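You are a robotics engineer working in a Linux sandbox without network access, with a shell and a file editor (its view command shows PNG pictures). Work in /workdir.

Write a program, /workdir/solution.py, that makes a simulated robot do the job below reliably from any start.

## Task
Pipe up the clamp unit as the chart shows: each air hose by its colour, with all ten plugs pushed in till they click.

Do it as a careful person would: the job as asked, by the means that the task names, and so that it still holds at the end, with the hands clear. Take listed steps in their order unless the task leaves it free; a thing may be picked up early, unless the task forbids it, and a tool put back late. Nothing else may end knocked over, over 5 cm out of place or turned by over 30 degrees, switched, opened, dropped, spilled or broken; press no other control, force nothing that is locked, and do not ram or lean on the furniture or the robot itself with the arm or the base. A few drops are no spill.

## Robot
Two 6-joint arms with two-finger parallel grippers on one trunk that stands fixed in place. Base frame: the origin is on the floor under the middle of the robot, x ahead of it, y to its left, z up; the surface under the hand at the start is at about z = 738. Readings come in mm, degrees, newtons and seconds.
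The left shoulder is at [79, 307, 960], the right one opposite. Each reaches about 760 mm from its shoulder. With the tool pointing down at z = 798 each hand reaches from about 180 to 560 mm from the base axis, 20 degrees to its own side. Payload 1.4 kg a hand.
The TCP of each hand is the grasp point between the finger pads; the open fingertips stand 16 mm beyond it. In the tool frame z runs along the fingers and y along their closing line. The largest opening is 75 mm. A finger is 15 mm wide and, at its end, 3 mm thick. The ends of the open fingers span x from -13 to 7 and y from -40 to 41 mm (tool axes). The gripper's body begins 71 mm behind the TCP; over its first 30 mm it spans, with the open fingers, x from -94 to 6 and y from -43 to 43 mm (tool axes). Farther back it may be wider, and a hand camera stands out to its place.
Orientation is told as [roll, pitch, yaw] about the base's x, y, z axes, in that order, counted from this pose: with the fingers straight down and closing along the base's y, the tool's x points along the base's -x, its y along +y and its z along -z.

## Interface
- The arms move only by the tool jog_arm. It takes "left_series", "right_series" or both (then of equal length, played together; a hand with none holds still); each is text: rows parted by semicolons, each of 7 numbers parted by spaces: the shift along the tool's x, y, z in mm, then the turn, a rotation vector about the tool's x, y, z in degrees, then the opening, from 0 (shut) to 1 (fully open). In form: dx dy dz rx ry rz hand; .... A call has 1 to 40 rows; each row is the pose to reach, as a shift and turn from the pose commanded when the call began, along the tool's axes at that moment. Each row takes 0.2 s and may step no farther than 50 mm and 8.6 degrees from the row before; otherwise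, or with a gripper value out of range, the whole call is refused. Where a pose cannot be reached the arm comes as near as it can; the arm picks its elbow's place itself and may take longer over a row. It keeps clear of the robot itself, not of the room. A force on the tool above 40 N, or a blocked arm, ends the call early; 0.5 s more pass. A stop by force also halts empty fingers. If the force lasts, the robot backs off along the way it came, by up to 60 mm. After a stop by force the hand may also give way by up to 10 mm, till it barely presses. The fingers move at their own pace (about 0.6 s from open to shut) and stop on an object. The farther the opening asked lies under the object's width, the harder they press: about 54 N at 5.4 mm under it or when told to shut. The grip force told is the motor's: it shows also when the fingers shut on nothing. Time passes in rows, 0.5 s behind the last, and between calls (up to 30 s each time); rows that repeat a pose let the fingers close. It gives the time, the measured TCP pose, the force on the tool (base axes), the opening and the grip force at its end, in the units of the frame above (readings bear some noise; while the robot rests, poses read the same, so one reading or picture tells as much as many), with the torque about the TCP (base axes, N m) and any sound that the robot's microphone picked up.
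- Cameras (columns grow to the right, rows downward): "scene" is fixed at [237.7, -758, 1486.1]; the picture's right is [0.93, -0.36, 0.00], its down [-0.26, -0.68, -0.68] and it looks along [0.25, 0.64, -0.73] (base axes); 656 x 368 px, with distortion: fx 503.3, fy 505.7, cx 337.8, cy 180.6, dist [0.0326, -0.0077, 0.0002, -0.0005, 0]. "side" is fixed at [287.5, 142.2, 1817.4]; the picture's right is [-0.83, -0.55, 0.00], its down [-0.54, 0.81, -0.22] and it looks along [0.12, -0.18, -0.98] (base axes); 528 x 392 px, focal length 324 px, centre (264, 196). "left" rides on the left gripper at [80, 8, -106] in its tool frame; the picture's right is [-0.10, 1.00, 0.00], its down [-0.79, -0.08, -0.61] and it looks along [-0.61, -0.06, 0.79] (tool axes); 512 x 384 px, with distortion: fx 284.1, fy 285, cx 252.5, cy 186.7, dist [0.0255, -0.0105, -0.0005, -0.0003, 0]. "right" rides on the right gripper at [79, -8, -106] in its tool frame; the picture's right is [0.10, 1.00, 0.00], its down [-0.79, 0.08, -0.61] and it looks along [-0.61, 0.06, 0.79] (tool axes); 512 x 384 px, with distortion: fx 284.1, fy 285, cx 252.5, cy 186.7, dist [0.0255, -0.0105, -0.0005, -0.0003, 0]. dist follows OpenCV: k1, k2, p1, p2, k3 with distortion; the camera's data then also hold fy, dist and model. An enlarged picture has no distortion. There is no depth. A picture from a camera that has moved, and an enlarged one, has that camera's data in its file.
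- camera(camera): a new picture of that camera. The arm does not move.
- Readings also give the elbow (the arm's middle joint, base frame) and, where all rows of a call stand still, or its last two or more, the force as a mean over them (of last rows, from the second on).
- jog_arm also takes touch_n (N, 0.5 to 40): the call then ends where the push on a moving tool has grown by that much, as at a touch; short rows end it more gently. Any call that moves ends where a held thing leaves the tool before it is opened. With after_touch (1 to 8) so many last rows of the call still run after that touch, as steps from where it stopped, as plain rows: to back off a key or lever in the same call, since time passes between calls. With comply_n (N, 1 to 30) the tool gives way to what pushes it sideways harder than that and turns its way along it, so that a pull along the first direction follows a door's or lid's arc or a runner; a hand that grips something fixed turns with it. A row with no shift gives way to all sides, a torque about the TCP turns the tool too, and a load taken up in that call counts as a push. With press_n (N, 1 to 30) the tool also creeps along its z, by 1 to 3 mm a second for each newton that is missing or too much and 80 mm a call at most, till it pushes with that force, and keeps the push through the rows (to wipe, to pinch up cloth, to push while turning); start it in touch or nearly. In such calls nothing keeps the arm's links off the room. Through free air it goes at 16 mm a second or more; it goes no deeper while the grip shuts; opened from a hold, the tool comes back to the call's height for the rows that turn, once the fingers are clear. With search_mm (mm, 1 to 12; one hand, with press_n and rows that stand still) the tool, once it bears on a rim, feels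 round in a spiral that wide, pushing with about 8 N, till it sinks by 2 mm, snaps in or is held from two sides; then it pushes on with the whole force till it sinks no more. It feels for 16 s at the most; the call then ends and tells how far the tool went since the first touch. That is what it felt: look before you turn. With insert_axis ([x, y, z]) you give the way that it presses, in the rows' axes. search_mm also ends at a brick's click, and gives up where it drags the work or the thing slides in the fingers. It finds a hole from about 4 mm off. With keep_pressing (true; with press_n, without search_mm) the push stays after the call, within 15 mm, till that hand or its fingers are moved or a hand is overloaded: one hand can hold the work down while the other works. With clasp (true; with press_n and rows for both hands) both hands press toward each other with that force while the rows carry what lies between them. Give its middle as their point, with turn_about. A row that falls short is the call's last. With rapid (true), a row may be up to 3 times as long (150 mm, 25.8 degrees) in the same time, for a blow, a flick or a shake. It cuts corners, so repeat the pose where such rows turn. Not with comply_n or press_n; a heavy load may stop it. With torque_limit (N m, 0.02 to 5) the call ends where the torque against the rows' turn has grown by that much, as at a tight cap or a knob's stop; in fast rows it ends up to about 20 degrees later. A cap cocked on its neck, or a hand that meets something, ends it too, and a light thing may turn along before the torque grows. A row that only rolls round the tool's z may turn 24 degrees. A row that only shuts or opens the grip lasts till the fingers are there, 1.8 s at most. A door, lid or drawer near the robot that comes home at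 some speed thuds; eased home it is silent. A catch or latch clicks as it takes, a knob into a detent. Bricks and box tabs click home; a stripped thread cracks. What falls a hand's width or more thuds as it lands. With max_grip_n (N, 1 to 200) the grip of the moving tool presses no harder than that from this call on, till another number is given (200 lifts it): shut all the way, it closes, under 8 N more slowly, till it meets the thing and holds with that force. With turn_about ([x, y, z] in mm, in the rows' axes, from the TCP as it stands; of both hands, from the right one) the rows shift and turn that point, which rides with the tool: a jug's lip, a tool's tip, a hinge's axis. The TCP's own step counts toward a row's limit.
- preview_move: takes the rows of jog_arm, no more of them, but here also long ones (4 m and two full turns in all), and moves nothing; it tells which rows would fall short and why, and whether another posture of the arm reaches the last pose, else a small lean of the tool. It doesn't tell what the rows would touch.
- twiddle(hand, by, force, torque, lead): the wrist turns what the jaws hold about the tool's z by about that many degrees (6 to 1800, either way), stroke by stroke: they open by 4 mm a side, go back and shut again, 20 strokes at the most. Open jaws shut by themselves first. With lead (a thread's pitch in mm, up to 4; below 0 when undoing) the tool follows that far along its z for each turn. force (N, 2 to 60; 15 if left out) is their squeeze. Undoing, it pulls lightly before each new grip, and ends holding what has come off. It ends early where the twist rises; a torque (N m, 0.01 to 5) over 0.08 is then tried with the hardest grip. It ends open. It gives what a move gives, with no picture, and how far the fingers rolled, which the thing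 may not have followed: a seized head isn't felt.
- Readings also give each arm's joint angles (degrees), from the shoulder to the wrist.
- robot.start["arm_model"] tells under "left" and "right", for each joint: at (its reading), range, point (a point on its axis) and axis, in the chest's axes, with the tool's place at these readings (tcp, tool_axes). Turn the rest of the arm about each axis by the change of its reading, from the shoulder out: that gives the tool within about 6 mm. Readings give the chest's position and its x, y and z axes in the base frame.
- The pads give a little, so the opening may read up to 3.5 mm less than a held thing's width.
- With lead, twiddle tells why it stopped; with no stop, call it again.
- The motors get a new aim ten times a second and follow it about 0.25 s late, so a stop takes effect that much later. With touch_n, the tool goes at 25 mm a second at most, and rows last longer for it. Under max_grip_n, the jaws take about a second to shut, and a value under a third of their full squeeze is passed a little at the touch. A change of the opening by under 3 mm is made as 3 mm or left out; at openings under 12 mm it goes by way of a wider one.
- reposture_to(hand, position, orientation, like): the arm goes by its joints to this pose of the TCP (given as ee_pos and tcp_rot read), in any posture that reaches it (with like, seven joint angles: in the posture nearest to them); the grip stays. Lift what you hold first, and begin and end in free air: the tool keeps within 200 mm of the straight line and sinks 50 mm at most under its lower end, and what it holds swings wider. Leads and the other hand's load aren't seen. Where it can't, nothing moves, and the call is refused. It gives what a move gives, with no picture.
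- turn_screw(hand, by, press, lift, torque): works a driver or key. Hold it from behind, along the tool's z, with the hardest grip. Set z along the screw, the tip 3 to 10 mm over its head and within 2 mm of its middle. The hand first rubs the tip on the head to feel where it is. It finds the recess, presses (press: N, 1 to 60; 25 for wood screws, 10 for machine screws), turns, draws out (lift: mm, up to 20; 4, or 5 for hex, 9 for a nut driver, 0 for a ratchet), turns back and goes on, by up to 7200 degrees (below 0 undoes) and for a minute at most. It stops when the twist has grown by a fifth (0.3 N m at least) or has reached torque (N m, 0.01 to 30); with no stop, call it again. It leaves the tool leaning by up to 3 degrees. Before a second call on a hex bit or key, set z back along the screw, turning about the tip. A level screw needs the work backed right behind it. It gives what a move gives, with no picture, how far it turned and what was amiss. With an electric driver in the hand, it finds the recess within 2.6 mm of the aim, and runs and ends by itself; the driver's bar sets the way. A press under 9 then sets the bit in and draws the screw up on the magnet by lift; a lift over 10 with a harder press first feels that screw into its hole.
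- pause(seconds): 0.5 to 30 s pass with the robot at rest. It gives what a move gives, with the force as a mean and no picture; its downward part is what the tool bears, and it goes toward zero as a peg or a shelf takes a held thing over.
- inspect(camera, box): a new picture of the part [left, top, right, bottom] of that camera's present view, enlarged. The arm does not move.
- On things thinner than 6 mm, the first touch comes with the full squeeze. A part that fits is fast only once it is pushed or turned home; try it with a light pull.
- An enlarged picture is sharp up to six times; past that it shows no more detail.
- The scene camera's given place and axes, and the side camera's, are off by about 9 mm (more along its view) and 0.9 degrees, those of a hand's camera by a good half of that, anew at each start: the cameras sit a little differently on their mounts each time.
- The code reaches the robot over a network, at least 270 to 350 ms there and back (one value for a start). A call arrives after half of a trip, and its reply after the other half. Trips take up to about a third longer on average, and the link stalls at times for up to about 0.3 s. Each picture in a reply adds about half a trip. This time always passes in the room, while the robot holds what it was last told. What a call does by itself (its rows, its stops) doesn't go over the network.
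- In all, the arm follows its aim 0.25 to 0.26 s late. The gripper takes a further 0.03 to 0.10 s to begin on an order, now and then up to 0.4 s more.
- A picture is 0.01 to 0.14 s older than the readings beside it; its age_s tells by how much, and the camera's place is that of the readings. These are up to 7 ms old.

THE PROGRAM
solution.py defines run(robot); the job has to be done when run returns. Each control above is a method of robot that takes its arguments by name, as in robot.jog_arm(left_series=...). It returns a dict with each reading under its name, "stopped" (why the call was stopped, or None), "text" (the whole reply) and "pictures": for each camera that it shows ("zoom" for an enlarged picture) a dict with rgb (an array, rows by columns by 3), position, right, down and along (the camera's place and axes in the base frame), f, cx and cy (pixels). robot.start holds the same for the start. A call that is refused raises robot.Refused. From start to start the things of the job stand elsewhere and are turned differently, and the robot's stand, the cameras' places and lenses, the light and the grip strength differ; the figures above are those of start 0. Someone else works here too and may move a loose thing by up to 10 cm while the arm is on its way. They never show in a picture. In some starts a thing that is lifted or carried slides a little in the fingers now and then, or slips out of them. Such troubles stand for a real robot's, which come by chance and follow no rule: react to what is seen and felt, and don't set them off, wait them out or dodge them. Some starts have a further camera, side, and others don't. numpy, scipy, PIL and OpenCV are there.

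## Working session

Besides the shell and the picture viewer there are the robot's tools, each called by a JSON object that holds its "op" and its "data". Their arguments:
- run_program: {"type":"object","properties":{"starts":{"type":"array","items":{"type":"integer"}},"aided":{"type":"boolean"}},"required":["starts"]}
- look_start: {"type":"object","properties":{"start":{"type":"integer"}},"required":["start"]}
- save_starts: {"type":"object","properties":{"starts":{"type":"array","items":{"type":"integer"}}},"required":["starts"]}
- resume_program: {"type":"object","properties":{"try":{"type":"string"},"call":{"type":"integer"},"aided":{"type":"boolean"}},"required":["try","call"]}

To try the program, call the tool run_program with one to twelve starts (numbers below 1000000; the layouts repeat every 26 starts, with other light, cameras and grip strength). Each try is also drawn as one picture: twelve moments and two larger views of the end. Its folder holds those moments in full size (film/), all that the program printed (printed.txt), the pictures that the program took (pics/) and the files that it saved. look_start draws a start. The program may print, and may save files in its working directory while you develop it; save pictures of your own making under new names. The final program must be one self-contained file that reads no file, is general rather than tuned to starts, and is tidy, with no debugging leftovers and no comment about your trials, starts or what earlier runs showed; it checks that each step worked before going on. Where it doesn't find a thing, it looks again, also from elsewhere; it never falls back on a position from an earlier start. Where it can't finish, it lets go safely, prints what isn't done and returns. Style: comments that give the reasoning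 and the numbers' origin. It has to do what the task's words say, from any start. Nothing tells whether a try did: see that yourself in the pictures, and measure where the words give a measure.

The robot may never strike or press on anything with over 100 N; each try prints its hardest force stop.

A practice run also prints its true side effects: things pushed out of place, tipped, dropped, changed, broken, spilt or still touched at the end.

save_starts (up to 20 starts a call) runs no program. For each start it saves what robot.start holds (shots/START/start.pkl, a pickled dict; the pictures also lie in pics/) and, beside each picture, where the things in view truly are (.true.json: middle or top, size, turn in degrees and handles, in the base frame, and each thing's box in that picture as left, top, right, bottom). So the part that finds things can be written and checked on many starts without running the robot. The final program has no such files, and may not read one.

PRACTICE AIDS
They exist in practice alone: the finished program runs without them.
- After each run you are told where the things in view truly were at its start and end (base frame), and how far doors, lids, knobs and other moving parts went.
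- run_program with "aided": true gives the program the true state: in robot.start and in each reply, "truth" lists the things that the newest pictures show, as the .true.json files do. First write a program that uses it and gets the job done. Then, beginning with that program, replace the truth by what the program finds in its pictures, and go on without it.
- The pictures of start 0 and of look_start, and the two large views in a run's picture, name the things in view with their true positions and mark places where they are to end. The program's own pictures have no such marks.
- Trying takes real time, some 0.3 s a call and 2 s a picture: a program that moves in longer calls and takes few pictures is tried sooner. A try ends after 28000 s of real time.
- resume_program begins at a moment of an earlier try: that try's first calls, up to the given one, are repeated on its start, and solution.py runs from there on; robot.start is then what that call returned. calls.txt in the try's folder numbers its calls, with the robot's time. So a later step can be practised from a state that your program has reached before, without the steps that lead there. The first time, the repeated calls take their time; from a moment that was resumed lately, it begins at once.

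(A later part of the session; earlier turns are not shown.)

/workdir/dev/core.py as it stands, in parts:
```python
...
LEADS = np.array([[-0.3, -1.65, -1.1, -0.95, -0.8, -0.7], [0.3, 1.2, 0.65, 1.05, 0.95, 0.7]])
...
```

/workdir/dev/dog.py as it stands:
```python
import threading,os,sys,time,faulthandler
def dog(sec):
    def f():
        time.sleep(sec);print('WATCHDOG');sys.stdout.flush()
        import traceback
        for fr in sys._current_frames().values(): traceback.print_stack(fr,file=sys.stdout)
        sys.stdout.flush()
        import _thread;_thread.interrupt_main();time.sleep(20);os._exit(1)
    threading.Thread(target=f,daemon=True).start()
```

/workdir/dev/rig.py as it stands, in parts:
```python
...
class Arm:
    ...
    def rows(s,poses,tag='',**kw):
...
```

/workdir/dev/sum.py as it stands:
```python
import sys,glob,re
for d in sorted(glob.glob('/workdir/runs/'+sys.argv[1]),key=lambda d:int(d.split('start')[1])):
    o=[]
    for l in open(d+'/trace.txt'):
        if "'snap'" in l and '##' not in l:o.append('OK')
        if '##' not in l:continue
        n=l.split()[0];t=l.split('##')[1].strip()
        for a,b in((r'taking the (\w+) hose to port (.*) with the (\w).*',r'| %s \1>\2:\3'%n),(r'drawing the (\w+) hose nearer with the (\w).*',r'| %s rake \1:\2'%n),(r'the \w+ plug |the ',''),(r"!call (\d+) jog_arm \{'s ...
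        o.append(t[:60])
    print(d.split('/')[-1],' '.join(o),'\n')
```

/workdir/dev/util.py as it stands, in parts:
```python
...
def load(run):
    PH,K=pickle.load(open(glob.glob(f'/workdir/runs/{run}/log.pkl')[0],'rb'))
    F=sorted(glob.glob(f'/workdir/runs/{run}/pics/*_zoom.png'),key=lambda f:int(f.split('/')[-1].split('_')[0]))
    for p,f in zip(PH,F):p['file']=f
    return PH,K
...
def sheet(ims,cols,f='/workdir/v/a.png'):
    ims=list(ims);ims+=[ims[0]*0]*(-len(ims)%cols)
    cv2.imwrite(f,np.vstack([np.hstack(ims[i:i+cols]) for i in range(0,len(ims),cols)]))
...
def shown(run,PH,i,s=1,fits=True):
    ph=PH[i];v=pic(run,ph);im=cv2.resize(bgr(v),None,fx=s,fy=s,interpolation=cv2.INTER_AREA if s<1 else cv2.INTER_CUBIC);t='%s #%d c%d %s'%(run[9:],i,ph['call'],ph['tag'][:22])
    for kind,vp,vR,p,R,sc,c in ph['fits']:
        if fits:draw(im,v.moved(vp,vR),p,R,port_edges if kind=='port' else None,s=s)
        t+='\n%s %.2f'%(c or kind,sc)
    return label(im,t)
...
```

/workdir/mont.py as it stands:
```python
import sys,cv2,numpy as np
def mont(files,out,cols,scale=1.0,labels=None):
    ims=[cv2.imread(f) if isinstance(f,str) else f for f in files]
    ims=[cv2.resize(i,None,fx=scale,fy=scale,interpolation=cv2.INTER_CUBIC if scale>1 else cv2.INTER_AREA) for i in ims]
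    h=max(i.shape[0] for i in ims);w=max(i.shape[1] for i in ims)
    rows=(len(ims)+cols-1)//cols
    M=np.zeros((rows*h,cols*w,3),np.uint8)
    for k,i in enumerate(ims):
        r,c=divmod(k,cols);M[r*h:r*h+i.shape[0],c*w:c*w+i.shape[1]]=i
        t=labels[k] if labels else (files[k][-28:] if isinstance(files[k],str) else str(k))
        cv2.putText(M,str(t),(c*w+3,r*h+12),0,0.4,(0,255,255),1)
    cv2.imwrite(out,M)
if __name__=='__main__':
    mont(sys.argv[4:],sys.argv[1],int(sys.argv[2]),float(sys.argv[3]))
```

```bash
cd /workdir; cp -r src v/src047; cat dev/ed.py; cat dev/sim.py; cat dev/s2.sh; cat dev/t_f2.py
```

```text
import re,glob
def path(k):return glob.glob('/workdir/src/%s_*.py'%k)[0]
def sub(k,a,b):
    f=path(k);s=open(f).read();assert s.count(a)==1,(f,a,s.count(a));open(f,'w').write(s.replace(a,b))
def fun(k,name,new):
    f=path(k);L=open(f).read().split('\n')
    I=[i for i,l in enumerate(L) if re.match(r' *(def|class) %s\b'%name,l)];assert len(I)==1,(name,I)
    i=I[0];ind=len(L[i])-len(L[i].lstrip());j=i+1
    while j<len(L) and (not L[j].strip() or len(L[j])-len(L[j].lstrip())>ind):j+=1
    k=j
    while not L[k-1].strip():k-=1
    L[i:(k if new.strip() else j)]=new.strip('\n').rstrip().split('\n') if new.strip() else []
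    open(f,'w').write('\n'.join(L))
# planning-level dry run: sim.py start[,start..] [seed]
from util import *
import core,collections
B=pickle.load(open('boards.pkl','rb'));az=lambda v:np.degrees(np.arctan2(v[...,1],v[...,0]))
class A(Fake):
    def pose(s):return s.model.tool(s.q)
    def resync(s):pass
    def move(s,w,pace=1):
        j=s.job
        if j.held and j.anchor(j.held.colour):
            q=np.vstack([np.linspace(a,b,25) for a,b in zip([s.q,*w],w)]);p,R=s.model.tool(q);P=p+R@j.held.p;X=R@j.held.axis;an=seated_plug(j.held.colour,j.anchor(j.held.colour))
            H=az(apply(turn(unit(np.cross(X,UP))*angle_between(X,UP)[:,None]),-R[:,:,2]));j.phi+=list(H-az(an.p-P));j.d+=list(norm(an.at(HOSE_END+30)-P-(HOSE_END+30)*X))
        s.q=np.array(w[-1]);s.width=17 if j.held else s.opening;return True
    def grip(s,o,*a,**k):s.opening=s.width=o
    sweeps=Arm.sweeps
    def photo(s,*a):return s.job
class J(Job):
    def prepare(s):pass
    def check_seats(s):pass
    def look_closely(s,*a):pass
    def check_hold(s,*a):pass
    def push(s,*a):pass
    def survey(s,w):
        for c in CHART:
            for p in s.loose[c]:p.score=1
            if len(s.loose[c])==1 and not s.anchor(c) and not s.standing(c):
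                p=s.loose[c][0];s.loose[c]=lying(c,p.p,p.p+SPAN*unit(p.axis*[1,1,0]))
            elif s.anchor(c) and s.loose[c] and not hasattr(s.loose[c][0],'ok'):
                f=port_top(s.anchor(c))*[1,1,0];w=heading(az(s.loose[c][0].p-f)+s.rng.normal()*s.spread);t=np.radians(45+s.rng.normal()*5)
                s.loose[c]=[Plug(c,f+(180+np.degrees(t))*w+21*UP,frame_round(np.cos(t)*UP-np.sin(t)*w,UP),1)];s.loose[c][0].ok=1;s.out.append('@%.0f'%az(w))
            s.bend(c)
        s.burdens={c:[] for c in CHART}
    def take(s,g):g.arm.q=g.q;s.held=g.hold;g.arm.width=17;g.arm.opening=0
    def enter(s,arm,port,side):arm.move([arm.model.joints(*tool_for(s.held,seated_plug(s.held.colour,port).p,UP,side))]);s.out.append('s%.0f'%az(side))
    def fetch(s,r):
        Job.fetch(s,r);p=r.arm.model.tool(r.q)[0];d=(p[-2]-p[1])*[.8,.8,0];s.loose[r.colour]=lying(r.colour,*[x.p+d for x in s.loose[r.colour]])
    def step(s,o):
        s.phi=[];s.d=[];s.spread=15 if isinstance(o,Grasp) else 4
        s.out.append('| %s%s:%s %.0f'%(o.colour[:3],'>'+o.port[0]+o.port[1:][-1:] if isinstance(o,Grasp) else ' '+type(o).__name__,o.arm.side[0] if hasattr(o,'arm') else '',o.cost))
        try:Job.step(s,o)
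        finally:
            if s.phi:
                ph=np.unwrap(s.phi,period=360);ph-=ph[0]//360*360
                if abs(ph-180).max()>110 or max(s.d)>212:s.out.append('!phi%.0f/d%.0f'%(abs(ph-180).max(),max(s.d)))
_lean=core.leaning
def lean(ob,held,spot,way,later):
    q=_lean(ob,held,spot,way,later);w=held.out_of(*ob.arm.model.tool(q));e=w.p+hanging_end(w.axis)-spot
    if norm(e)>45 or abs(az(way))>60:ob.arm.job.out.append('(aim%.0f miss%s lean%.0f/%.0f)'%(az(way),e.astype(int),az(w.axis),angle_between(w.axis,UP)))
    return q
core.leaning=lean
core.spot_end=lambda j,c,p:j.loose[c][0]
def lying(c,a,b):
    a,b=np.r_[a[:2],FLAT_RADIUS],np.r_[b[:2],FLAT_RADIUS];u=unit(b-a);m=(a+b)/2
    return [Plug(c,m-k*u*SPAN/2,frame_round(k*u,UP),1) for k in(1,-1)]
def make(k,seed=0):
    if k>=1000:
        K=load('%03d_start%d'%(k//1000,k%1000))[1];f=thaw(K,0);H={c:[p.p for p in f.loose[c]] if len(f.loose[c])==2 else B[k%1000%26][1][c] for c in CHART};f.curves={}
    else:b,H=B[k];f=fakejob(*b)
    j=J.__new__(J);j.__dict__.update(f.__dict__);j.arms=j.workers=[A(a.side,a.model) for a in f.arms]
    for a in j.arms:a.job=j
    j.rng=np.random.default_rng(k+1000*seed);j.fixed=[];j.watchers=[];j.sounds=set();j.held=None;j.tries=collections.Counter();j.out=[];j.phi=[];j.d=[]
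    j.loose={c:lying(c,*[np.minimum(p,[315,999,999]) for p in H[c]]) for c in CHART};return j
if __name__=='__main__':
  for k in map(int,sys.argv[1].split(',')):
    j=make(k,int(sys.argv[2]) if sys.argv[2:] else 0);t=time.time()
    core.print=lambda m:None if str(m).split()[0] in('taking','shifting','drawing','beginning') else j.out.append('<%s>'%str(m)[:26])
    j.survey([]);cr=' '.join('%.0f'%j.crowding(c,frozenset()) for c in CHART);t1=time.time()
    j.work();print(k,'n=%d'%len(j.seated),'[%s] %.0f+%.0fs'%(cr,t1-t,time.time()-t1),' '.join(j.out)[:900],flush=True)
#!/bin/bash
export OMP_NUM_THREADS=1 OPENBLAS_NUM_THREADS=1; python3 sim.py $1 $3 > ../v/s1.txt 2>&1 & python3 sim.py $2 $3 > ../v/s2.txt 2>&1; wait; cat ../v/s1.txt ../v/s2.txt
from sim import *
import multiprocessing as mp
old=core.lanes
def nl(o):
    P,A,C=old(o);k=P[:,0]>UNIT_EDGE;return P[k],A[k],C[k]
core.lanes=nl
def f(k):
    j=make(k) if k>=1000 else fakejob(*B[k][0]);j.loose={c:[] for c in CHART};j.curves={};o={}
    for c in CHART:
        r=[]
        for port in CHART[c][::-1]:
            later,e,_=j.landings(c,port);h=j.holds(c,port,e)[0];j.open_port=lambda c:port;t=j.lanes(c)[4].min();del j.open_port
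            r.append((port,h,later,t))
            if h+later+t<200:break
        o[c]=r
    return k,o
for k in map(int,sys.argv[1].split(',')):
    t=time.time();o=f(k)[1];print(k,B[k][0].round() if k in B else '',' | '.join(' '.join('%s:%.0f+%.0f+%.0f'%x for x in r) for r in o.values() if len(r)>1),'%.0fs'%(time.time()-t),flush=True)
```

```bash
cd /workdir; cat dev/harness.py; cat dev/s.sh dev/tr.sh; ls dev | tr '\n' ' '
```

```text
"""Wraps the robot: logs calls, pictures and truth for offline work."""
import pickle,time,traceback,sys,numpy as np,copy,cv2
import core
from core import *
from dog import dog
np.set_printoptions(precision=1,suppress=True,linewidth=200)
PH=[];CALLS=[];STATE={'t':0,'n':0,'truth':None,'tag':'','job':None}
LOG=open('trace.txt','w',buffering=1)
def log(*a):print('%3d %5.0f'%(STATE['n'],STATE['t']),*a,file=LOG)
def both(*a):log('##',*a)
core.print=both
class Wrap:
    def __init__(s,r):
        s.r=r;s.start=dict(r.start);s.Refused=r.Refused
        if STATE.get('noside'):s.start['pictures']={k:v for k,v in r.start['pictures'].items() if k!='side'}
    def __getattr__(s,n):
        f=getattr(s.r,n)
        def g(**k):
            if time.time()>STATE['end']:raise KeyboardInterrupt('time is up')
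            STATE['n']+=1
            try:o=f(**k)
            except s.r.Refused as e:both('  !REFUSED',n,str(e)[:200]);raise
            STATE['t']=o.get('time_s',STATE['t'])
            STATE['last']=o
            if o.get('pictures'):STATE['truth']=o.get('truth')
            x={a:b for a,b in o.items() if (a in('stopped','heard') or 'out of reach' in a) and b}
            if x:(log if x=={'heard':'snap'} else both)('  !call %d %s'%(STATE['n'],n),str(x)[:260])
            return o
        return g
def caller():
    f=sys._getframe(2);n=[]
    while f and len(n)<3:
        if f.f_code.co_filename.endswith('core.py') and f.f_code.co_name!='photo':n.append(f.f_code.co_name)
        f=f.f_back
    return '<'.join(n)
def hook(obj,name):
    def deco(g):
        f=getattr(obj,name)
        setattr(obj,name,lambda *a,**k:g(f,*a,**k))
    return deco
@hook(core.Camera,'photo')
def _(f,cam,*a,**k):
    v=f(cam,*a,**k);d=dict(view=View(None,v.f,v.centre,v.p,v.R),side=cam.name,truth=STATE['truth'],call=STATE['n'],t=STATE['t'],tag=STATE['tag'] or caller(),fits=[])
    for arm in STATE['job'].arms:
        if arm.side==cam.name:d.update(q=arm.q.copy(),cmd=arm.command.copy(),tool=arm.pose(),x=arm.model.x.copy(),width=arm.width,force=arm.force)
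    PH.append(d);return v
@hook(core.Job,'__init__')
def _(f,job,*a):STATE['job']=job;f(job,*a)
@hook(core,'fine_fit')
def _(f,view,plug,*a,**k):
    o=f(view,plug,*a,**k);PH[-1]['fits'].append(('plug',view.p,view.R,o.p.copy(),o.R.copy(),o.score,o.colour));return o
@hook(core,'find_port')
def _(f,view,e,*a):
    o=f(view,e,*a);PH[-1]['fits'].append(('port',view.p,view.R,o[0],np.eye(3),o[1],''));STATE['found']=o[1];return o
def tilt(p):return 'p%s tilt %.0f az %.0f s%.2f'%(p.p,angle_between(p.axis,UP),np.degrees(np.arctan2(-p.axis[1],-p.axis[0])),p.score)
@hook(core.Job,'check_hold')
def _(f,job,arm,*a):
    o=f(job,arm,*a);h=job.held;log('   hold #%d'%(len(PH)-1),(h.at(GRIP_HEIGHT)-GRIP_POINT)@frame_round(h.axis,-UP),'slant %.1f y %.1f s%.2f w%.1f'%(np.degrees(np.arctan2(-h.axis[0],-h.axis[2])),np.degrees(h.axis[1]),h.score,arm.width));return o
@hook(core.Job,'sight_port')
def _(f,job,arm,port,*a):
    o=f(job,arm,port,*a);p,R=arm.pose();w=job.held.out_of(p,R);m=o+w.at(TIP);B=frame_round(UP,R[:,2])
    log('   port',(m-port_top(port))@B,'f%.2f TIP'%STATE['found'],(w.at(TIP)-m)@B,'lean',np.degrees(w.axis@B)[:2],'F',arm.force@arm.model.axes@B);return o
@hook(core,'measure')
def _(f,view,*a,**k):
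    n=len(PH[-1]['fits']);o=f(view,*a,**k)
    if o:PH[-1]['fits'][n:]=[('plug',view.p,view.R,o.p.copy(),o.R.copy(),o.score,o.colour)]
    return o
@hook(core,'stands_high')
def _(f,view,plug):
    o=f(view,plug);x=max(PH[-1]['fits'],key=lambda x:x[5],default=None);x and log('   seat',plug.colour,o,[((x[3]-plug.p).round(1).tolist(),round(x[5],2))]);return o
@hook(core.Job,'go')
def _(f,job,arm,*a,**k):
    o=f(job,arm,*a,**k)
    if sys._getframe(2).f_code.co_name in('carry','land'):snap(job,'carry')
    return o
@hook(core.Job,'let_go')
def _(f,job,*a):
    snap(job,'letgo');return f(job,*a)
@hook(core.Job,'look_closely')
def _(f,job,arm,plug,*a):
    o=f(job,arm,plug,*a);log('   look #%d'%(len(PH)-1),tilt(plug),'in tool',(lambda h:(h.at(GRIP_HEIGHT)-GRIP_POINT)@frame_round(h.axis,-UP))(plug.into(*arm.pose())));return o
@hook(core.Arm,'play')
def _(f,arm,c,*a,**k):
    o=f(arm,c,*a,**k);CALLS.append(dict(n=STATE['n'],side=arm.side,cmd=np.array(c),q=arm.q.copy(),F=arm.force,tag=caller()))
    return o
@hook(core.Job,'press')
def _(f,job,arm,force,*a):
    o=f(job,arm,force,*a);w=job.held.out_of(*arm.pose());log('   press %.0f'%force,o,'F',arm.force,'tip z %.1f lean %.1f'%(w.at(TIP)[2]-PORT_TOP,angle_between(w.axis,UP)));return o
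@hook(core.Job,'take')
def _(f,job,*a):
    snap(job,'take');return f(job,*a)
@hook(core.Arm,'creep')
def _(f,arm,t,*a,**k):
    q=arm.q+t;o=f(arm,t,*a,**k);log('   creep',t,'err',arm.pose()[0]-arm.model.tool(q)[0]);return o
@hook(core.Arm,'move')
def _(f,arm,w,*a,**k):
    o=f(arm,w,*a,**k);log('   move',caller(),len(w),arm.side[0],arm.q.round(),arm.pose()[0].round(),'err',arm.pose()[0]-arm.model.tool(w[-1])[0]);return o
@hook(core.Job,'survey')
def _(f,job,cs,*a,**k):
    f(job,cs,*a,**k)
    for c in cs:log(' survey',c,[tilt(p) for p in job.loose[c]])
@hook(core.Job,'choose')
def _(f,job,*a):
    snap(job,'choose');STATE.setdefault('jobs',[]).append(freeze(job));o=f(job,*a);g=getattr(o,'grasp',o)
    hasattr(g,'q') and log(' choose cost %.0f/%.0f op %.0f'%(o.cost,g.cost,getattr(g,'opening',0)),getattr(g,'spot',''),g.q.reshape(-1,6)[:2][-1].round(),g.place.round(),getattr(g,'hold',None) and 'sl %.0f h %.0f'%(np.degrees(np.arctan2(-g.hold.axis[0],-g.hold.axis[2])),grip_height(g.hold)),{k:v for k,v in job.burdens.items() if v});return o
@hook(core.Job,'raise_hose')
def _(f,job,*a,**k):
    f(job,*a,**k);snap(job,'raised')
az=lambda v:np.degrees(np.arctan2(v[1],v[0]))
@hook(core.Job,'carry')
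def _(f,job,arm,port,side):
    o=f(job,arm,port,side);l=sys._getframe(2).f_locals.get('aim')
    log(' carried',port,'side %.0f'%az(side),l is not None and 'aim %.0f'%az(l));return o
@hook(core,'spot_end')
def _(f,view,c,port):
    o=f(view,c,port)
    if STATE['job'].held:log(' end seen',o and '%.0f'%az(o.p-port_top(port)),'#%d'%(len(PH)-1))
    return o
@hook(core.Job,'lay_down')
def _(f,job,arm,q):
    log(' lay',tilt(job.held.out_of(*arm.model.tool(q))));return f(job,arm,q)
def snap(job,tag):
    if job.watchers and STATE.get('film',1):STATE['tag']='film '+tag;job.watchers[0].photo(np.array([110,0,60.]),480);STATE['tag']=''
def freeze(job):
    d={k:copy.deepcopy(v) for k,v in job.__dict__.items() if k not in('robot','arms','watchers','workers','setbacks')};d['setbacks']=[]
    d['n']=STATE['n'];d['armstate']=[(a.side,a.q.copy(),a in getattr(job,'workers',[])) for a in job.arms];return d
def guard(robot,f,sec):
    dog(sec+150);STATE['end']=time.time()+sec;t0=time.process_time();t1=time.time();keep={}
    try:f(Wrap(robot),keep)
    except BaseException:both(traceback.format_exc()[-900:] if time.time()<STATE['end'] else 'TIME UP');print(traceback.format_exc()[-80:].strip())
    job=STATE['job']
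    for a in job.arms:
        keep[a.side]=a.model;a.model.sightings=[(s[0],None,*s[2:4]) for s in a.model.sightings]
    keep['jobs']=STATE.get('jobs',[])+[freeze(job)];keep['calls']=CALLS
    for p in PH:p['view'].rgb=None
    pickle.dump((PH,keep),open('log.pkl','wb'))
    print('seated %d sim %.0f cpu %.0f real %.0f pics %d'%(len(job.seated),STATE['t'],time.process_time()-t0,time.time()-t1,len(PH)))

def revive(robot,run,call):
    ph,K=pickle.load(open('/workdir/runs/%s/log.pkl'%run,'rb'))
    STATE['n']=call;robot.start.setdefault('pictures',{});job=core.Job(robot)
    d=[j for j in K['jobs'] if j['n']<=call+1][-1]
    job.__dict__.update({k:v for k,v in d.items() if k not in('sounds','n','armstate')})
    for a in job.arms:
        a.model=K[a.side]
        if a.width<20:a.opening=0
    job.workers=[a for a,x in zip(job.arms,d['armstate']) if x[2]]
    for name in('scene','side'):
        v=[p['view'] for p in ph if p['side']==name and 'pose_watchers' not in p['tag']]
        if v:c=core.Camera(robot,name);c.p,c.R=v[-1].p,v[-1].R;job.watchers.append(c)
    return job
#!/bin/bash
python3 sum.py "$1" | sed 's/shifting \([a-z]*\) hose with \(.\)[a-z]* arm/| shift \1:\2/g; s/no plug is found within reach/NOPLUG/g' | grep . | cut -c1-${2:-1100}
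#!/bin/bash
# tr.sh RUN start from to [exclude-regex]
awk -v a=$3 -v b=$4 '$1>=a && $1<=b' /workdir/runs/$1_start$2/trace.txt | grep -v "${5:-XXXX}" | sed 's/  */ /g; s/\. / /g; s/\.\]/]/g; s/\[ /[/g' | cut -c1-${W:-170}
V.pkl __pycache__ armfit.py armfit2.py armfit3.py ba0.py ba1.pkl ba1.py ba2.pkl ba2.py boards.pkl cal.pkl cams.pkl carve.npy core.py core_old.py dog.py e.py ed.py feas.pkl film.py films.py fit2.log fit2.pkl grasps.py harness.py kin.py land.npy pl_far.pkl pl_near.pkl px.pkl rig.py s.sh s2.sh seq.py show.py sim.py sol_full.py sum.py t.py t_323.py t_407.py t_8.py t_air.py t_b.py t_balls.py t_black.py t_blue.py t_board.py t_boards.py t_cal.py t_cal2.py t_cal3.py t_carve.py t_carve2.py t_clip.py t_corner.py t_cross.py t_depth.py t_em.py t_em2.py t_en.py t_end.py t_end2.py t_f2.py t_far.py t_feas.py t_fit2.py t_fit3.py t_g.py t_graz.py t_h.py t_hang.py t_hold.py t_land.py t_land2.py t_land3.py t_land4.py t_lc.py t_n.py t_one.py t_order.py t_park.py t_plan.py t_plug.py t_port.py t_ports.py t_push.py t_pw.py t_px.py t_r.py t_room.py t_round.py t_rt.py t_s.py t_seat.py t_self.py t_self2.py t_self3.py t_self4.py t_shape.py t_side.py t_sl.py t_top.py t_touch.py t_wind.py tops.py tr.sh trace.txt util.py 
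```

```bash
cd /workdir/dev; cat util.py; cat > t_bias.py <<'E'
from util import *
import glob,re
from harness import *
for f in sorted(glob.glob('/workdir/runs/04[56]_start*')):
    K=load(f.split('/')[-1])[1];C=K['calls'];rows=[]
    for i,c in enumerate(C):
        if 'aim' in c['tag']:
            d=c['cmd'][-1]-c['q'];lo,hi=LEADS
            rows.append(np.where(d>hi,d-hi,np.where(d<lo,d-lo,0)))
    R=np.array(rows);print(f[-12:],len(R),'p90',np.percentile(abs(R),90,0),'max',abs(R).max(0),(abs(R).max(1)>1.0).sum())
E
python3 t_bias.py
```

```text
from core import *
import pickle,sys,json,glob,time
sys.path.insert(0,'/workdir')
from mont import mont
np.set_printoptions(precision=1,suppress=True,linewidth=200)
def asview(c):
    K=np.array([[c['f'],0,c['cx']-.5],[0,c.get('fy',c['f']),c['cy']-.5],[0,0,1]]);K2=K.copy();K2[1,1]=c['f']
    rgb=cv2.undistort(c['rgb'],K,np.array(c['dist'],float),None,K2) if 'dist' in c else c['rgb']
    return View(rgb,c['f'],K[:2,2],np.array(c['position'],float),np.c_[c['right'],c['down'],c['along']])
def bgr(v):return v.rgb[:,:,::-1].copy()
def line(im,v,a,b,col=(0,255,255),s=1):
    P=np.linspace(a,b,20);P=P[((P-v.p)@v.R[:,2])>30]
    if len(P)>1:cv2.polylines(im,[np.round(((v.project(P)+.5)*s-.5)*8).astype(np.int32)],False,col,1,cv2.LINE_AA,3)
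def box(im,v,lo,hi,col=(0,255,255),s=1):
    C=np.array(list(itertools.product(*zip(lo,hi))),float)
    for a,b in itertools.combinations(C,2):
        if (a!=b).sum()==1:line(im,v,a,b,col,s)
def load(run):
    PH,K=pickle.load(open(glob.glob(f'/workdir/runs/{run}/log.pkl')[0],'rb'))
    F=sorted(glob.glob(f'/workdir/runs/{run}/pics/*_zoom.png'),key=lambda f:int(f.split('/')[-1].split('_')[0]))
    for p,f in zip(PH,F):p['file']=f
    return PH,K
def runs(pat):return [p.split('/')[-1] for p in sorted(glob.glob('/workdir/runs/'+pat))]
def reposed(ph,keep):return ph['view'].moved(*keep[ph['side']].camera(ph['q']))
def draw(im,v,p,R,edges=None,col=(255,0,255),s=1):
    P=np.transpose((edges or plug_edges)((v.p-p)@R),(1,0,2))[0]
    for u in v.project(p+P@R.T):cv2.circle(im,tuple(np.round(((u+.5)*s-.5)*8).astype(int).tolist()),8,col,-1,cv2.LINE_AA,3)
def crop(im,v,p,half=32,out=200):
    u=v.project(p);h=half*v.f/norm(p-v.p);k=out/2/h
    return cv2.warpAffine(im,np.array([[k,0,out/2-k*u[0]],[0,k,out/2-k*u[1]]]),(out,out),flags=cv2.INTER_LINEAR)
def label(im,t):
    for i,l in enumerate(t.split('\n')):
        cv2.putText(im,l,(2,11+12*i),0,.38,(0,0,0),2,cv2.LINE_AA);cv2.putText(im,l,(2,11+12*i),0,.38,(255,255,255),1,cv2.LINE_AA)
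    return im
def sheet(ims,cols,f='/workdir/v/a.png'):
    ims=list(ims);ims+=[ims[0]*0]*(-len(ims)%cols)
    cv2.imwrite(f,np.vstack([np.hstack(ims[i:i+cols]) for i in range(0,len(ims),cols)]))
def plot(series,xr,yr,size=(300,220),title=''):
    im=np.full((size[1],size[0],3),255,np.uint8)
    T=lambda x,y:np.round(np.c_[(np.asarray(x)-xr[0])/(xr[1]-xr[0])*size[0],(yr[1]-np.asarray(y))/(yr[1]-yr[0])*size[1]]).astype(np.int32)
    for r,ax in((xr,0),(yr,1)):
        st=10**np.floor(np.log10((r[1]-r[0])/2))
        for g in np.arange(np.ceil(r[0]/st),r[1]/st)*st:cv2.polylines(im,[T(*([[g,g],yr] if ax==0 else [xr,[g,g]]))],False,(120,)*3 if abs(g)<1e-9 else (220,)*3)
    for x,y,c,l in series:
        if l:cv2.polylines(im,[T(x,y)],False,c,1,cv2.LINE_AA)
        else:[cv2.circle(im,tuple(u.tolist()),2,c,-1) for u in T(x,y)]
    cv2.rectangle(im,(0,0),size,(0,0,0));cv2.putText(im,title,(3,12),0,.4,(0,0,0));return im
class Fake:
    leads=LEADS;lead=Arm.lead
    def __init__(s,side,model,q=PARKINGS[0]):s.side=side;s.sign=1 if side=='right' else -1;s.model=model;s.q=q;s.opening=s.width=32
def thaw(K,i):
    job=Job.__new__(Job);d=K['jobs'][i];job.held=None;job.__dict__.update(d)
    job.arms=[Fake(s,K[s],q) for s,q,w in d['armstate']];job.workers=[a for a,x in zip(job.arms,d['armstate']) if x[2]];return job
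def pic(run,ph):
    v=ph['view'];v.tints={};v.rgb=cv2.imread(ph['file'])[:,:,::-1].copy();return v
def shown(run,PH,i,s=1,fits=True):
    ph=PH[i];v=pic(run,ph);im=cv2.resize(bgr(v),None,fx=s,fy=s,interpolation=cv2.INTER_AREA if s<1 else cv2.INTER_CUBIC);t='%s #%d c%d %s'%(run[9:],i,ph['call'],ph['tag'][:22])
    for kind,vp,vR,p,R,sc,c in ph['fits']:
        if fits:draw(im,v.moved(vp,vR),p,R,port_edges if kind=='port' else None,s=s)
        t+='\n%s %.2f'%(c or kind,sc)
    return label(im,t)
import os
if os.path.exists('/workdir/v/a.png'):os.remove('/workdir/v/a.png')
import copy
_K=None
def fakejob(x,y,z,yaw):
    global _K
    if _K is None:_K=load('019_start0')[1]
    job=Job.__new__(Job);job.arms=[Fake(s,copy.copy(_K[s])) for s in('left','right')];job.workers=job.arms
    for a in job.arms:a.model.use(np.r_[np.array([x,y,z-(x-350)*.0175])-a.model.MIDDLE,0,0,yaw,np.zeros(12)])
    job.loose={c:[] for c in CHART};job.seated=set();job.curves={};job.setbacks=[];return job
045_start502 31 p90 [0.  0.2 0.  0.4 0.  0.4] max [0.  0.5 0.  1.  0.3 0.6] 0
045_start574 16 p90 [0.  0.2 0.  0.2 0.5 0.4] max [0.  0.3 0.2 0.9 0.7 0.4] 0
045_start600 25 p90 [0.  0.1 0.  0.7 0.8 0.7] max [0.  0.6 0.  0.9 0.9 0.8] 0
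045_start601 33 p90 [0.  0.1 0.  0.  0.  2. ] max [0.6 0.2 0.3 0.2 0.9 2.4] 8
045_start602 7 p90 [0.  0.2 0.  0.3 0.  0.5] max [0.  0.4 0.  0.5 0.  0.6] 0
045_start603 35 p90 [0.  0.4 0.  0.3 0.9 0.3] max [0.1 0.8 0.  1.  1.1 0.9] 2
045_start604 38 p90 [0.  0.  0.  0.  0.8 0.2] max [0.2 0.2 0.2 0.3 1.1 0.7] 1
045_start605 25 p90 [0.  0.  0.  0.9 0.9 0.2] max [0.1 0.2 0.  1.7 1.  0.9] 2
045_start607 60 p90 [0.  0.3 0.  0.  0.1 0.6] max [0.  1.  0.8 0.  0.9 0.8] 2
045_start608 30 p90 [0.  0.2 0.  0.  0.9 0.3] max [0.  0.5 0.  0.2 1.1 0.4] 2
045_start609 35 p90 [0.  0.  0.  0.4 0.  0.6] max [0.  0.9 0.5 0.9 0.9 0.7] 0
045_start610 27 p90 [0.  0.  0.  0.4 0.3 0.4] max [0.  0.3 0.  0.6 0.6 0.6] 0
046_start509 29 p90 [0.  0.3 0.  0.1 0.5 0.3] max [0.3 0.4 0.1 0.4 0.6 0.6] 0
046_start511 20 p90 [0.  0.2 0.3 0.5 0.6 0.2] max [0.  0.3 0.9 0.8 0.7 0.3] 0
046_start512 34 p90 [0.  0.  0.  0.2 0.8 0.6] max [0.  0.5 0.  1.2 1.1 0.8] 2
046_start518 44 p90 [0.1 0.  0.  0.  0.9 0.5] max [0.3 0.3 0.  0.1 1.1 1.1] 4
046_start527 31 p90 [0.  0.1 0.  0.  0.8 0.5] max [0.2 0.4 0.  0.5 1.  0.7] 1
046_start528 28 p90 [0.  0.2 0.  0.4 0.  0.3] max [0.  0.5 0.  0.8 1.  0.5] 0
046_start530 30 p90 [0.1 0.  0.  0.7 0.  0.4] max [0.5 0.2 0.  1.  0.9 0.5] 1
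046_start534 43 p90 [0.  0.1 0.  0.  0.8 0.2] max [0.  0.4 0.5 0.5 1.1 0.4] 1
046_start537 17 p90 [0.  0.3 0.  0.  0.3 0.2] max [0.  0.4 0.1 0.  0.6 0.4] 0
046_start547 108 p90 [0.  0.2 0.3 0.  0.9 0.3] max [0.2 0.6 1.8 0.8 1.1 0.5] 7
046_start565 32 p90 [0.1 0.  0.  0.6 0.  0.3] max [0.3 0.2 0.  1.5 0.9 0.4] 2
046_start571 66 p90 [0.  0.2 1.1 1.5 2.3 1. ] max [0.3 0.5 2.6 3.4 2.6 1.8] 30
```

```bash
cd /workdir/dev; grep '##' ../runs/046_start547/trace.txt | cut -c1-110 | tail -22; grep '##' ../runs/046_start571/trace.txt | cut -c1-110 | tail -12
```

```text
 65    95 ## taking the blue hose to port 1 with the right arm
132   266 ## taking the blue hose to port CLAMP A with the right arm
177   355 ## something keeps the blue plug from port CLAMP A
205   406 ## the blue plug has turned too far in the fingers
240   471 ## something keeps the blue plug from port CLAMP A
241   473 ## the blue plug does not go into port CLAMP A
258   494 ## taking the blue hose to port CLAMP A with the right arm
390   746 ## the blue plug did not find port CLAMP A
428   805 ## taking the red hose to port 2 with the right arm
490   934 ## taking the red hose to port CLAMP B with the right arm
539  1020 ## taking the black hose to port P with the right arm
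595  1137 ## taking the black hose to port OUT with the right arm
647  1230 ## taking the yellow hose to port 3 with the right arm
691  1338 ## something keeps the yellow plug from port 3
725  1395 ## taking the yellow hose to port FEED A with the right arm
769  1477 ## taking the green hose to port 4 with the right arm
776  1493 ## the green plug cannot be taken as it lies
784  1504 ## taking the green hose to port 4 with the right arm
855  1665 ## beginning the green hose afresh
858  1665 ## taking the green hose to port 4 with the right arm
869  1698 ##   !call 869 jog_arm {'heard': 'pop'}
890  1760 ## TIME UP
607  1159 ## taking the blue hose to port 1 with the right arm
618  1199 ##   !call 618 jog_arm {'heard': 'pop'}
681  1292 ## taking the blue hose to port CLAMP A with the right arm
693  1342 ## the blue plug cannot be set in as it is held
704  1353 ## shifting the blue hose with the left arm
731  1407 ## taking the blue hose to port CLAMP A with the right arm
736  1428 ## the blue plug cannot be taken as it lies
747  1438 ## beginning the blue hose afresh
755  1438 ## taking the blue hose to port 1 with the right arm
769  1484 ##   !call 769 jog_arm {'heard': 'pop'}
842  1613 ## taking the blue hose to port CLAMP A with the right arm
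874  1683 ## TIME UP
```

```bash
cd /workdir/dev; W=130 ./tr.sh 046 547 150 177 "\[\]\|move\|press\|hold #\|look"; echo; W=130 ./tr.sh 046 547 668 691 "\[\]\|move\|press\|hold #\|look"; echo;  W=130 ./tr.sh 046 547 280 330 "\[\]\|move\|hold #\|look\|creep"
```

```text
151 309 carried CLAMP A side -48 False
154 313 port [0 0 0] f0.22 TIP [-4 -2.2 9.3] lean [0.9 0.6] F [-0.1 -0.9 1.9]
155 316 creep [0 0.8 0 0 -1.5 -2 ] err [0.8 -0.9 -3.2]
156 316 port [0 0 0] f0.25 TIP [-1.7 -2.1 2.3] lean [-0.2 1.5] F [0.7 5.1 0.7]
157 320 creep [0 0 0 0 -0.6 0.5] err [-1 -0.1 -0.6]
158 320 port [-0.4 2.5 -0.2] f0.36 TIP [0.9 -3 3.4] lean [-0.8 0.8] F [-0.3 -2.9 0.7]
159 324 creep [0 -0.3 0 0 0.3 1.6] err [-0.3 -0.6 -3.5]
160 324 port [0 0 0] f0.19 TIP [-0.5 1.2 1.7] lean [-0.4 -0.4] F [-0.8 2.1 1 ]
161 327 creep [0 -0.3 0 0 -0.2 -1.8] err [-1.9 -1.3 -1.6]
162 327 port [0 0 0] f0.20 TIP [0.4 0.8 3.5] lean [-0.7 0.9] F [0.5 1.8 1 ]
163 331 creep [0 0.4 -1.1 0 0 1.1] err [-0.9 -1.6 -1.3]
164 331 port [0 0 0] f0.25 TIP [-0 0.2 3.9] lean [-0.8 0.3] F [-0 6.3 0.1]
165 334 creep [0 0 0 0 0 -1.4] err [0.4 1.2 1.5]
166 334 port [0 0 0] f0.31 TIP [0.5 -2.7 5.4] lean [-0.7 2 ] F [0.5 1.3 0.2]
167 338 creep [0 1 0 0 0 0] err [0.6 -0.5 -3 ]
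169 340 port [-4.4 -8.1 -0.8] f0.63 TIP [2.9 11.8 -12.7] lean [-0 -0.1] F [1.1 1.5 5.7]
171 344 port [-0.2 -8.3 -0.4] f0.21 TIP [-4.4 -2.1 13.2] lean [0.2 0.5] F [0.3 8.8 0.7]
172 348 creep [0 1.3 0 0 -1.6 -3.1] err [1.4 -1.5 -1 ]
173 348 port [-0.3 -8.3 -0.4] f0.31 TIP [-2.6 -2.1 4.7] lean [-1.1 1.9] F [0.7 -0.6 3 ]
174 351 creep [0 0 0 0 -0.9 -0.3] err [-1.5 -2.5 -8.1]
175 351 port [-0.3 -8.3 -0.4] f0.32 TIP [-1.3 0.9 -1.3] lean [-1.7 1 ] F [-0.9 -5.3 -0.6]
176 355 creep [0 0 -1.1 0 -0.5 1.6] err [6.1 3.9 11.5]
177 355 port [-0.1 -8.3 -0.4] f0.20 TIP [-1.2 -10.1 16.4] lean [-1.8 3.2] F [-0.9 0.1 0.7]
177 355 ## something keeps the blue plug from port CLAMP A

670 1300 carried 3 side 164 aim -25
671 1300 end seen -22 #342
674 1305 port [5.9 -2.2 0 ] f0.91 TIP [-7.7 -3.1 3.4] lean [0.9 1.1] F [-0.4 0.4 2.3]
675 1309 creep [-1.7 0 0 -4.1 0 -1.4] err [0.1 -3.1 1.1]
676 1309 port [0.5 -2.4 0.4] f0.62 TIP [6.7 2.3 5.8] lean [0.6 -1.7] F [-1.5 -1.2 2.3]
677 1312 creep [1.5 0 0 1.2 0 0.9] err [-0.5 -0 -1.1]
678 1312 port [2.3 -0.9 -0.3] f0.76 TIP [-2.3 1.4 4.7] lean [1.2 -1.2] F [1.5 1.4 -0.4]
679 1316 creep [0 0.8 0 -1.6 1.1 0 ] err [0.2 -0.3 -3.6]
680 1316 port [-1.9 -1.4 -0 ] f0.61 TIP [4.7 4.5 1 ] lean [0.9 -1.9] F [0 0.1 1.9]
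681 1319 creep [1 -1.4 0 2.2 0 0 ] err [-0.2 -0.7 0 ]
682 1319 port [2.1 -1.2 0.3] f0.70 TIP [-3.5 2.7 5.1] lean [0.9 -1 ] F [1.5 2.1 -3.8]
683 1323 creep [0 1.3 0 -1.8 1.6 0 ] err [-0.9 -3.8 -4.1]
684 1323 port [6.5 -1.9 -0 ] f0.80 TIP [-4.4 0.5 1.1] lean [0.3 -0.2] F [0.8 -2.2 2.6]
685 1327 creep [-1 -0.8 0 -1.7 0 -1.2] err [0.5 -0.5 1 ]
686 1327 port [5.5 -2 0.6] f0.88 TIP [2.2 4.6 5.5] lean [-0.4 -1.8] F [-1.5 0.8 -3.5]
687 1330 creep [0.4 0 0 0 0 -1.6] err [-0.1 0.5 -0.7]
688 1330 port [0.1 -1.3 0.2] f0.51 TIP [5.4 3.8 5 ] lean [-0 -0.6] F [0.5 0.3 -0.5]
689 1334 creep [1.1 -0.4 0 2.2 0 2.6] err [-1.2 -2 -1.6]
690 1334 port [3.4 -1.5 0 ] f0.74 TIP [-3.7 0.9 4.1] lean [0.4 -0.7] F [0.6 -1.2 1.2]
691 1338 creep [-0.8 0 0 -2.1 0 -1.4] err [0.7 -0.5 0.9]
691 1338 ## something keeps the yellow plug from port 3

282 541 port [0 0 0] f0.22 TIP [-0.1 -0.4 10.8] lean [0.8 0.6] F [0.3 1.6 2.1]
284 545 port [0 0 0] f0.32 TIP [0.1 -1.7 7.4] lean [0.8 2.2] F [0.3 0 1.4]
286 548 port [0 0 0] f0.34 TIP [-0.5 -2.1 3.9] lean [0.8 0.8] F [-0.5 -4.4 1.1]
288 552 port [0 0 0] f0.27 TIP [-0.5 -1.6 4.2] lean [0.4 0.4] F [2.6 7.5 -1.2]
290 557 press 4 True F [6 -0.6 5.5] tip z -13.4 lean 1.6
291 557 port [0 0 0] f0.33 TIP [-1.2 4.4 -13.4] lean [0.5 -1.4] F [-0.9 -5.9 5.6]
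293 562 port [0 0 0] f0.24 TIP [-1.9 0.1 5.9] lean [0.7 -0.1] F [-0.2 -7.4 -2.5]
295 566 port [0 0 0] f0.33 TIP [-0.5 -2.3 4.4] lean [0 1.8] F [-0.7 1.7 1.8]
297 569 port [0 0 0] f0.26 TIP [-1 0.1 3.9] lean [-0.2 1 ] F [1 7.2 -0.6]
299 573 port [-0.1 -0.6 0.7] f0.35 TIP [0.3 -0.5 2.4] lean [-0.6 2.4] F [1 1.3 0.7]
301 578 press 4 True F [4.9 -0.3 5.1] tip z -13.2 lean 0.5
302 578 port [-0.3 -1.8 -0.1] f0.41 TIP [-0.3 6.6 -13.1] lean [0.1 0.4] F [-0.6 -4.8 5.2]
304 584 port [0 0 0] f0.26 TIP [-0 -0.7 5.4] lean [-0.2 -0.2] F [-1.1 -8.3 -2.5]
306 587 port [0 0 0] f0.29 TIP [-2.1 -1.2 2.6] lean [0.1 0.5] F [1.1 3.5 -1.1]
308 591 port [0 0 0] f0.25 TIP [-1.8 0.8 0.5] lean [-0.2 -0.1] F [1.2 5.9 1.3]
310 594 port [0 0 0] f0.27 TIP [-1.4 1.3 -1.3] lean [-0.5 0.6] F [2.8 9.5 0.8]
312 598 port [0 0 0] f0.23 TIP [-0.8 2.5 -4.6] lean [-0.7 1.1] F [1.4 5.5 -0.8]
314 602 port [0 0 0] f0.33 TIP [-1.6 -2.7 3.5] lean [-0.6 0.6] F [0.5 7.8 0.6]
316 605 port [0 0 0] f0.25 TIP [-0.4 1.4 -0.1] lean [-0.7 -1.1] F [-1.1 -4.3 -0.3]
318 609 port [0 0 0] f0.23 TIP [-0.5 0.6 -0.4] lean [-0.6 -0.2] F [-0.3 -4.7 0.1]
320 613 port [0 0 0] f0.29 TIP [-1.2 -1.3 4.7] lean [-0.3 0.9] F [0 2.3 0.2]
322 618 press 4 True F [-6.3 1.3 3 ] tip z -12.7 lean 2.2
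323 618 port [0 0 0] f0.34 TIP [-3.9 10.3 -12.7] lean [1.1 -1.7] F [1.8 6.2 2.9]
325 623 port [0 0 0] f0.26 TIP [-1.7 3 2.8] lean [0.7 -0.9] F [-1.9 -8.2 -2.9]
327 627 port [0 0 0] f0.24 TIP [-1.5 -3.8 8.3] lean [-0 1.1] F [-0.2 0.8 1.2]
329 630 port [0 0 0] f0.28 TIP [-0.1 -3.8 9.7] lean [-0.7 1 ] F [0.2 0.9 1.9]
```

```bash
cd /workdir/dev; grep -n "def port_edges" -A75 ../src/d_plug.py; cat > t_v.py <<'E'
from util import *
run=sys.argv[1];PH,K=load(run);calls=list(map(int,sys.argv[2].split(',')))
ims=[cv2.resize(shown(run,PH,i),(400,400)) for i,p in enumerate(PH) if p['call'] in calls]
sheet(ims,3)
E
python3 t_v.py 046_start547 154,158,169,282,299,314
```

```text
293:def port_edges(eye):
294-    """A port: a bevelled steel sleeve on a brass nut. The origin is the middle of its top."""
295-    edges = round_edges(eye, [(z, 9.8) for z in np.linspace(-7.3, -1.7, 8)])
296-    facing = np.arctan2(eye[1], eye[0])
297-    rims = [(9.0, 0, 0), (9.8, -8.05, 0)] + [(9.0, 0, np.pi)] * int(unit(eye)[2] > 0.03)
298-    for radius, z, side in rims:
299-        for angle in facing + side + np.linspace(-1.15, 1.15, 8):
300-            out = np.array([np.cos(angle), np.sin(angle), 0])
301-            edges.append((radius * out + z * UP, np.cross(UP, out)))
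302-    return edges + hexagon_edges(eye, 10.8, np.linspace(-12.4, -9.2, 3), ())
303-
304-
305-def find_port(view, expected):
306-    """The middle of a port's top, and how well it fits. Calibration mostly puts it within 2 mm of its place."""
307-    def search(offsets, spread):
308-        def prior(p, axis):
309-            return np.concatenate([(p - expected) / spread, axis[..., :2] / 0.01], -1)
310-
311-        fits = [edge_fit(view, expected + aside * across + up * UP, np.eye(3), port_edges, prior, (1.5, 0.7))
312-                for aside, up in zip(*grid(offsets, offsets))]
313-        p, R, _ = max(fits, key=lambda fit: fit[2] - 0.007 * (norm(fit[0] - expected) / spread) ** 2)
314-        return edge_fit(view, p, R, port_edges, prior, (0.5, 0.4))[::2]
315-
316-    across = unit(np.cross(UP, view.p - expected))
317-    near = search((0, -2.5, 2.5), 1.5)
318-    wide = near if near[1] > 0.6 else search(np.arange(-7.5, 8, 2.5), 4.0)
319-    return wide if wide[1] > max(0.5, near[1] + 0.1) else near
320-
321-
```

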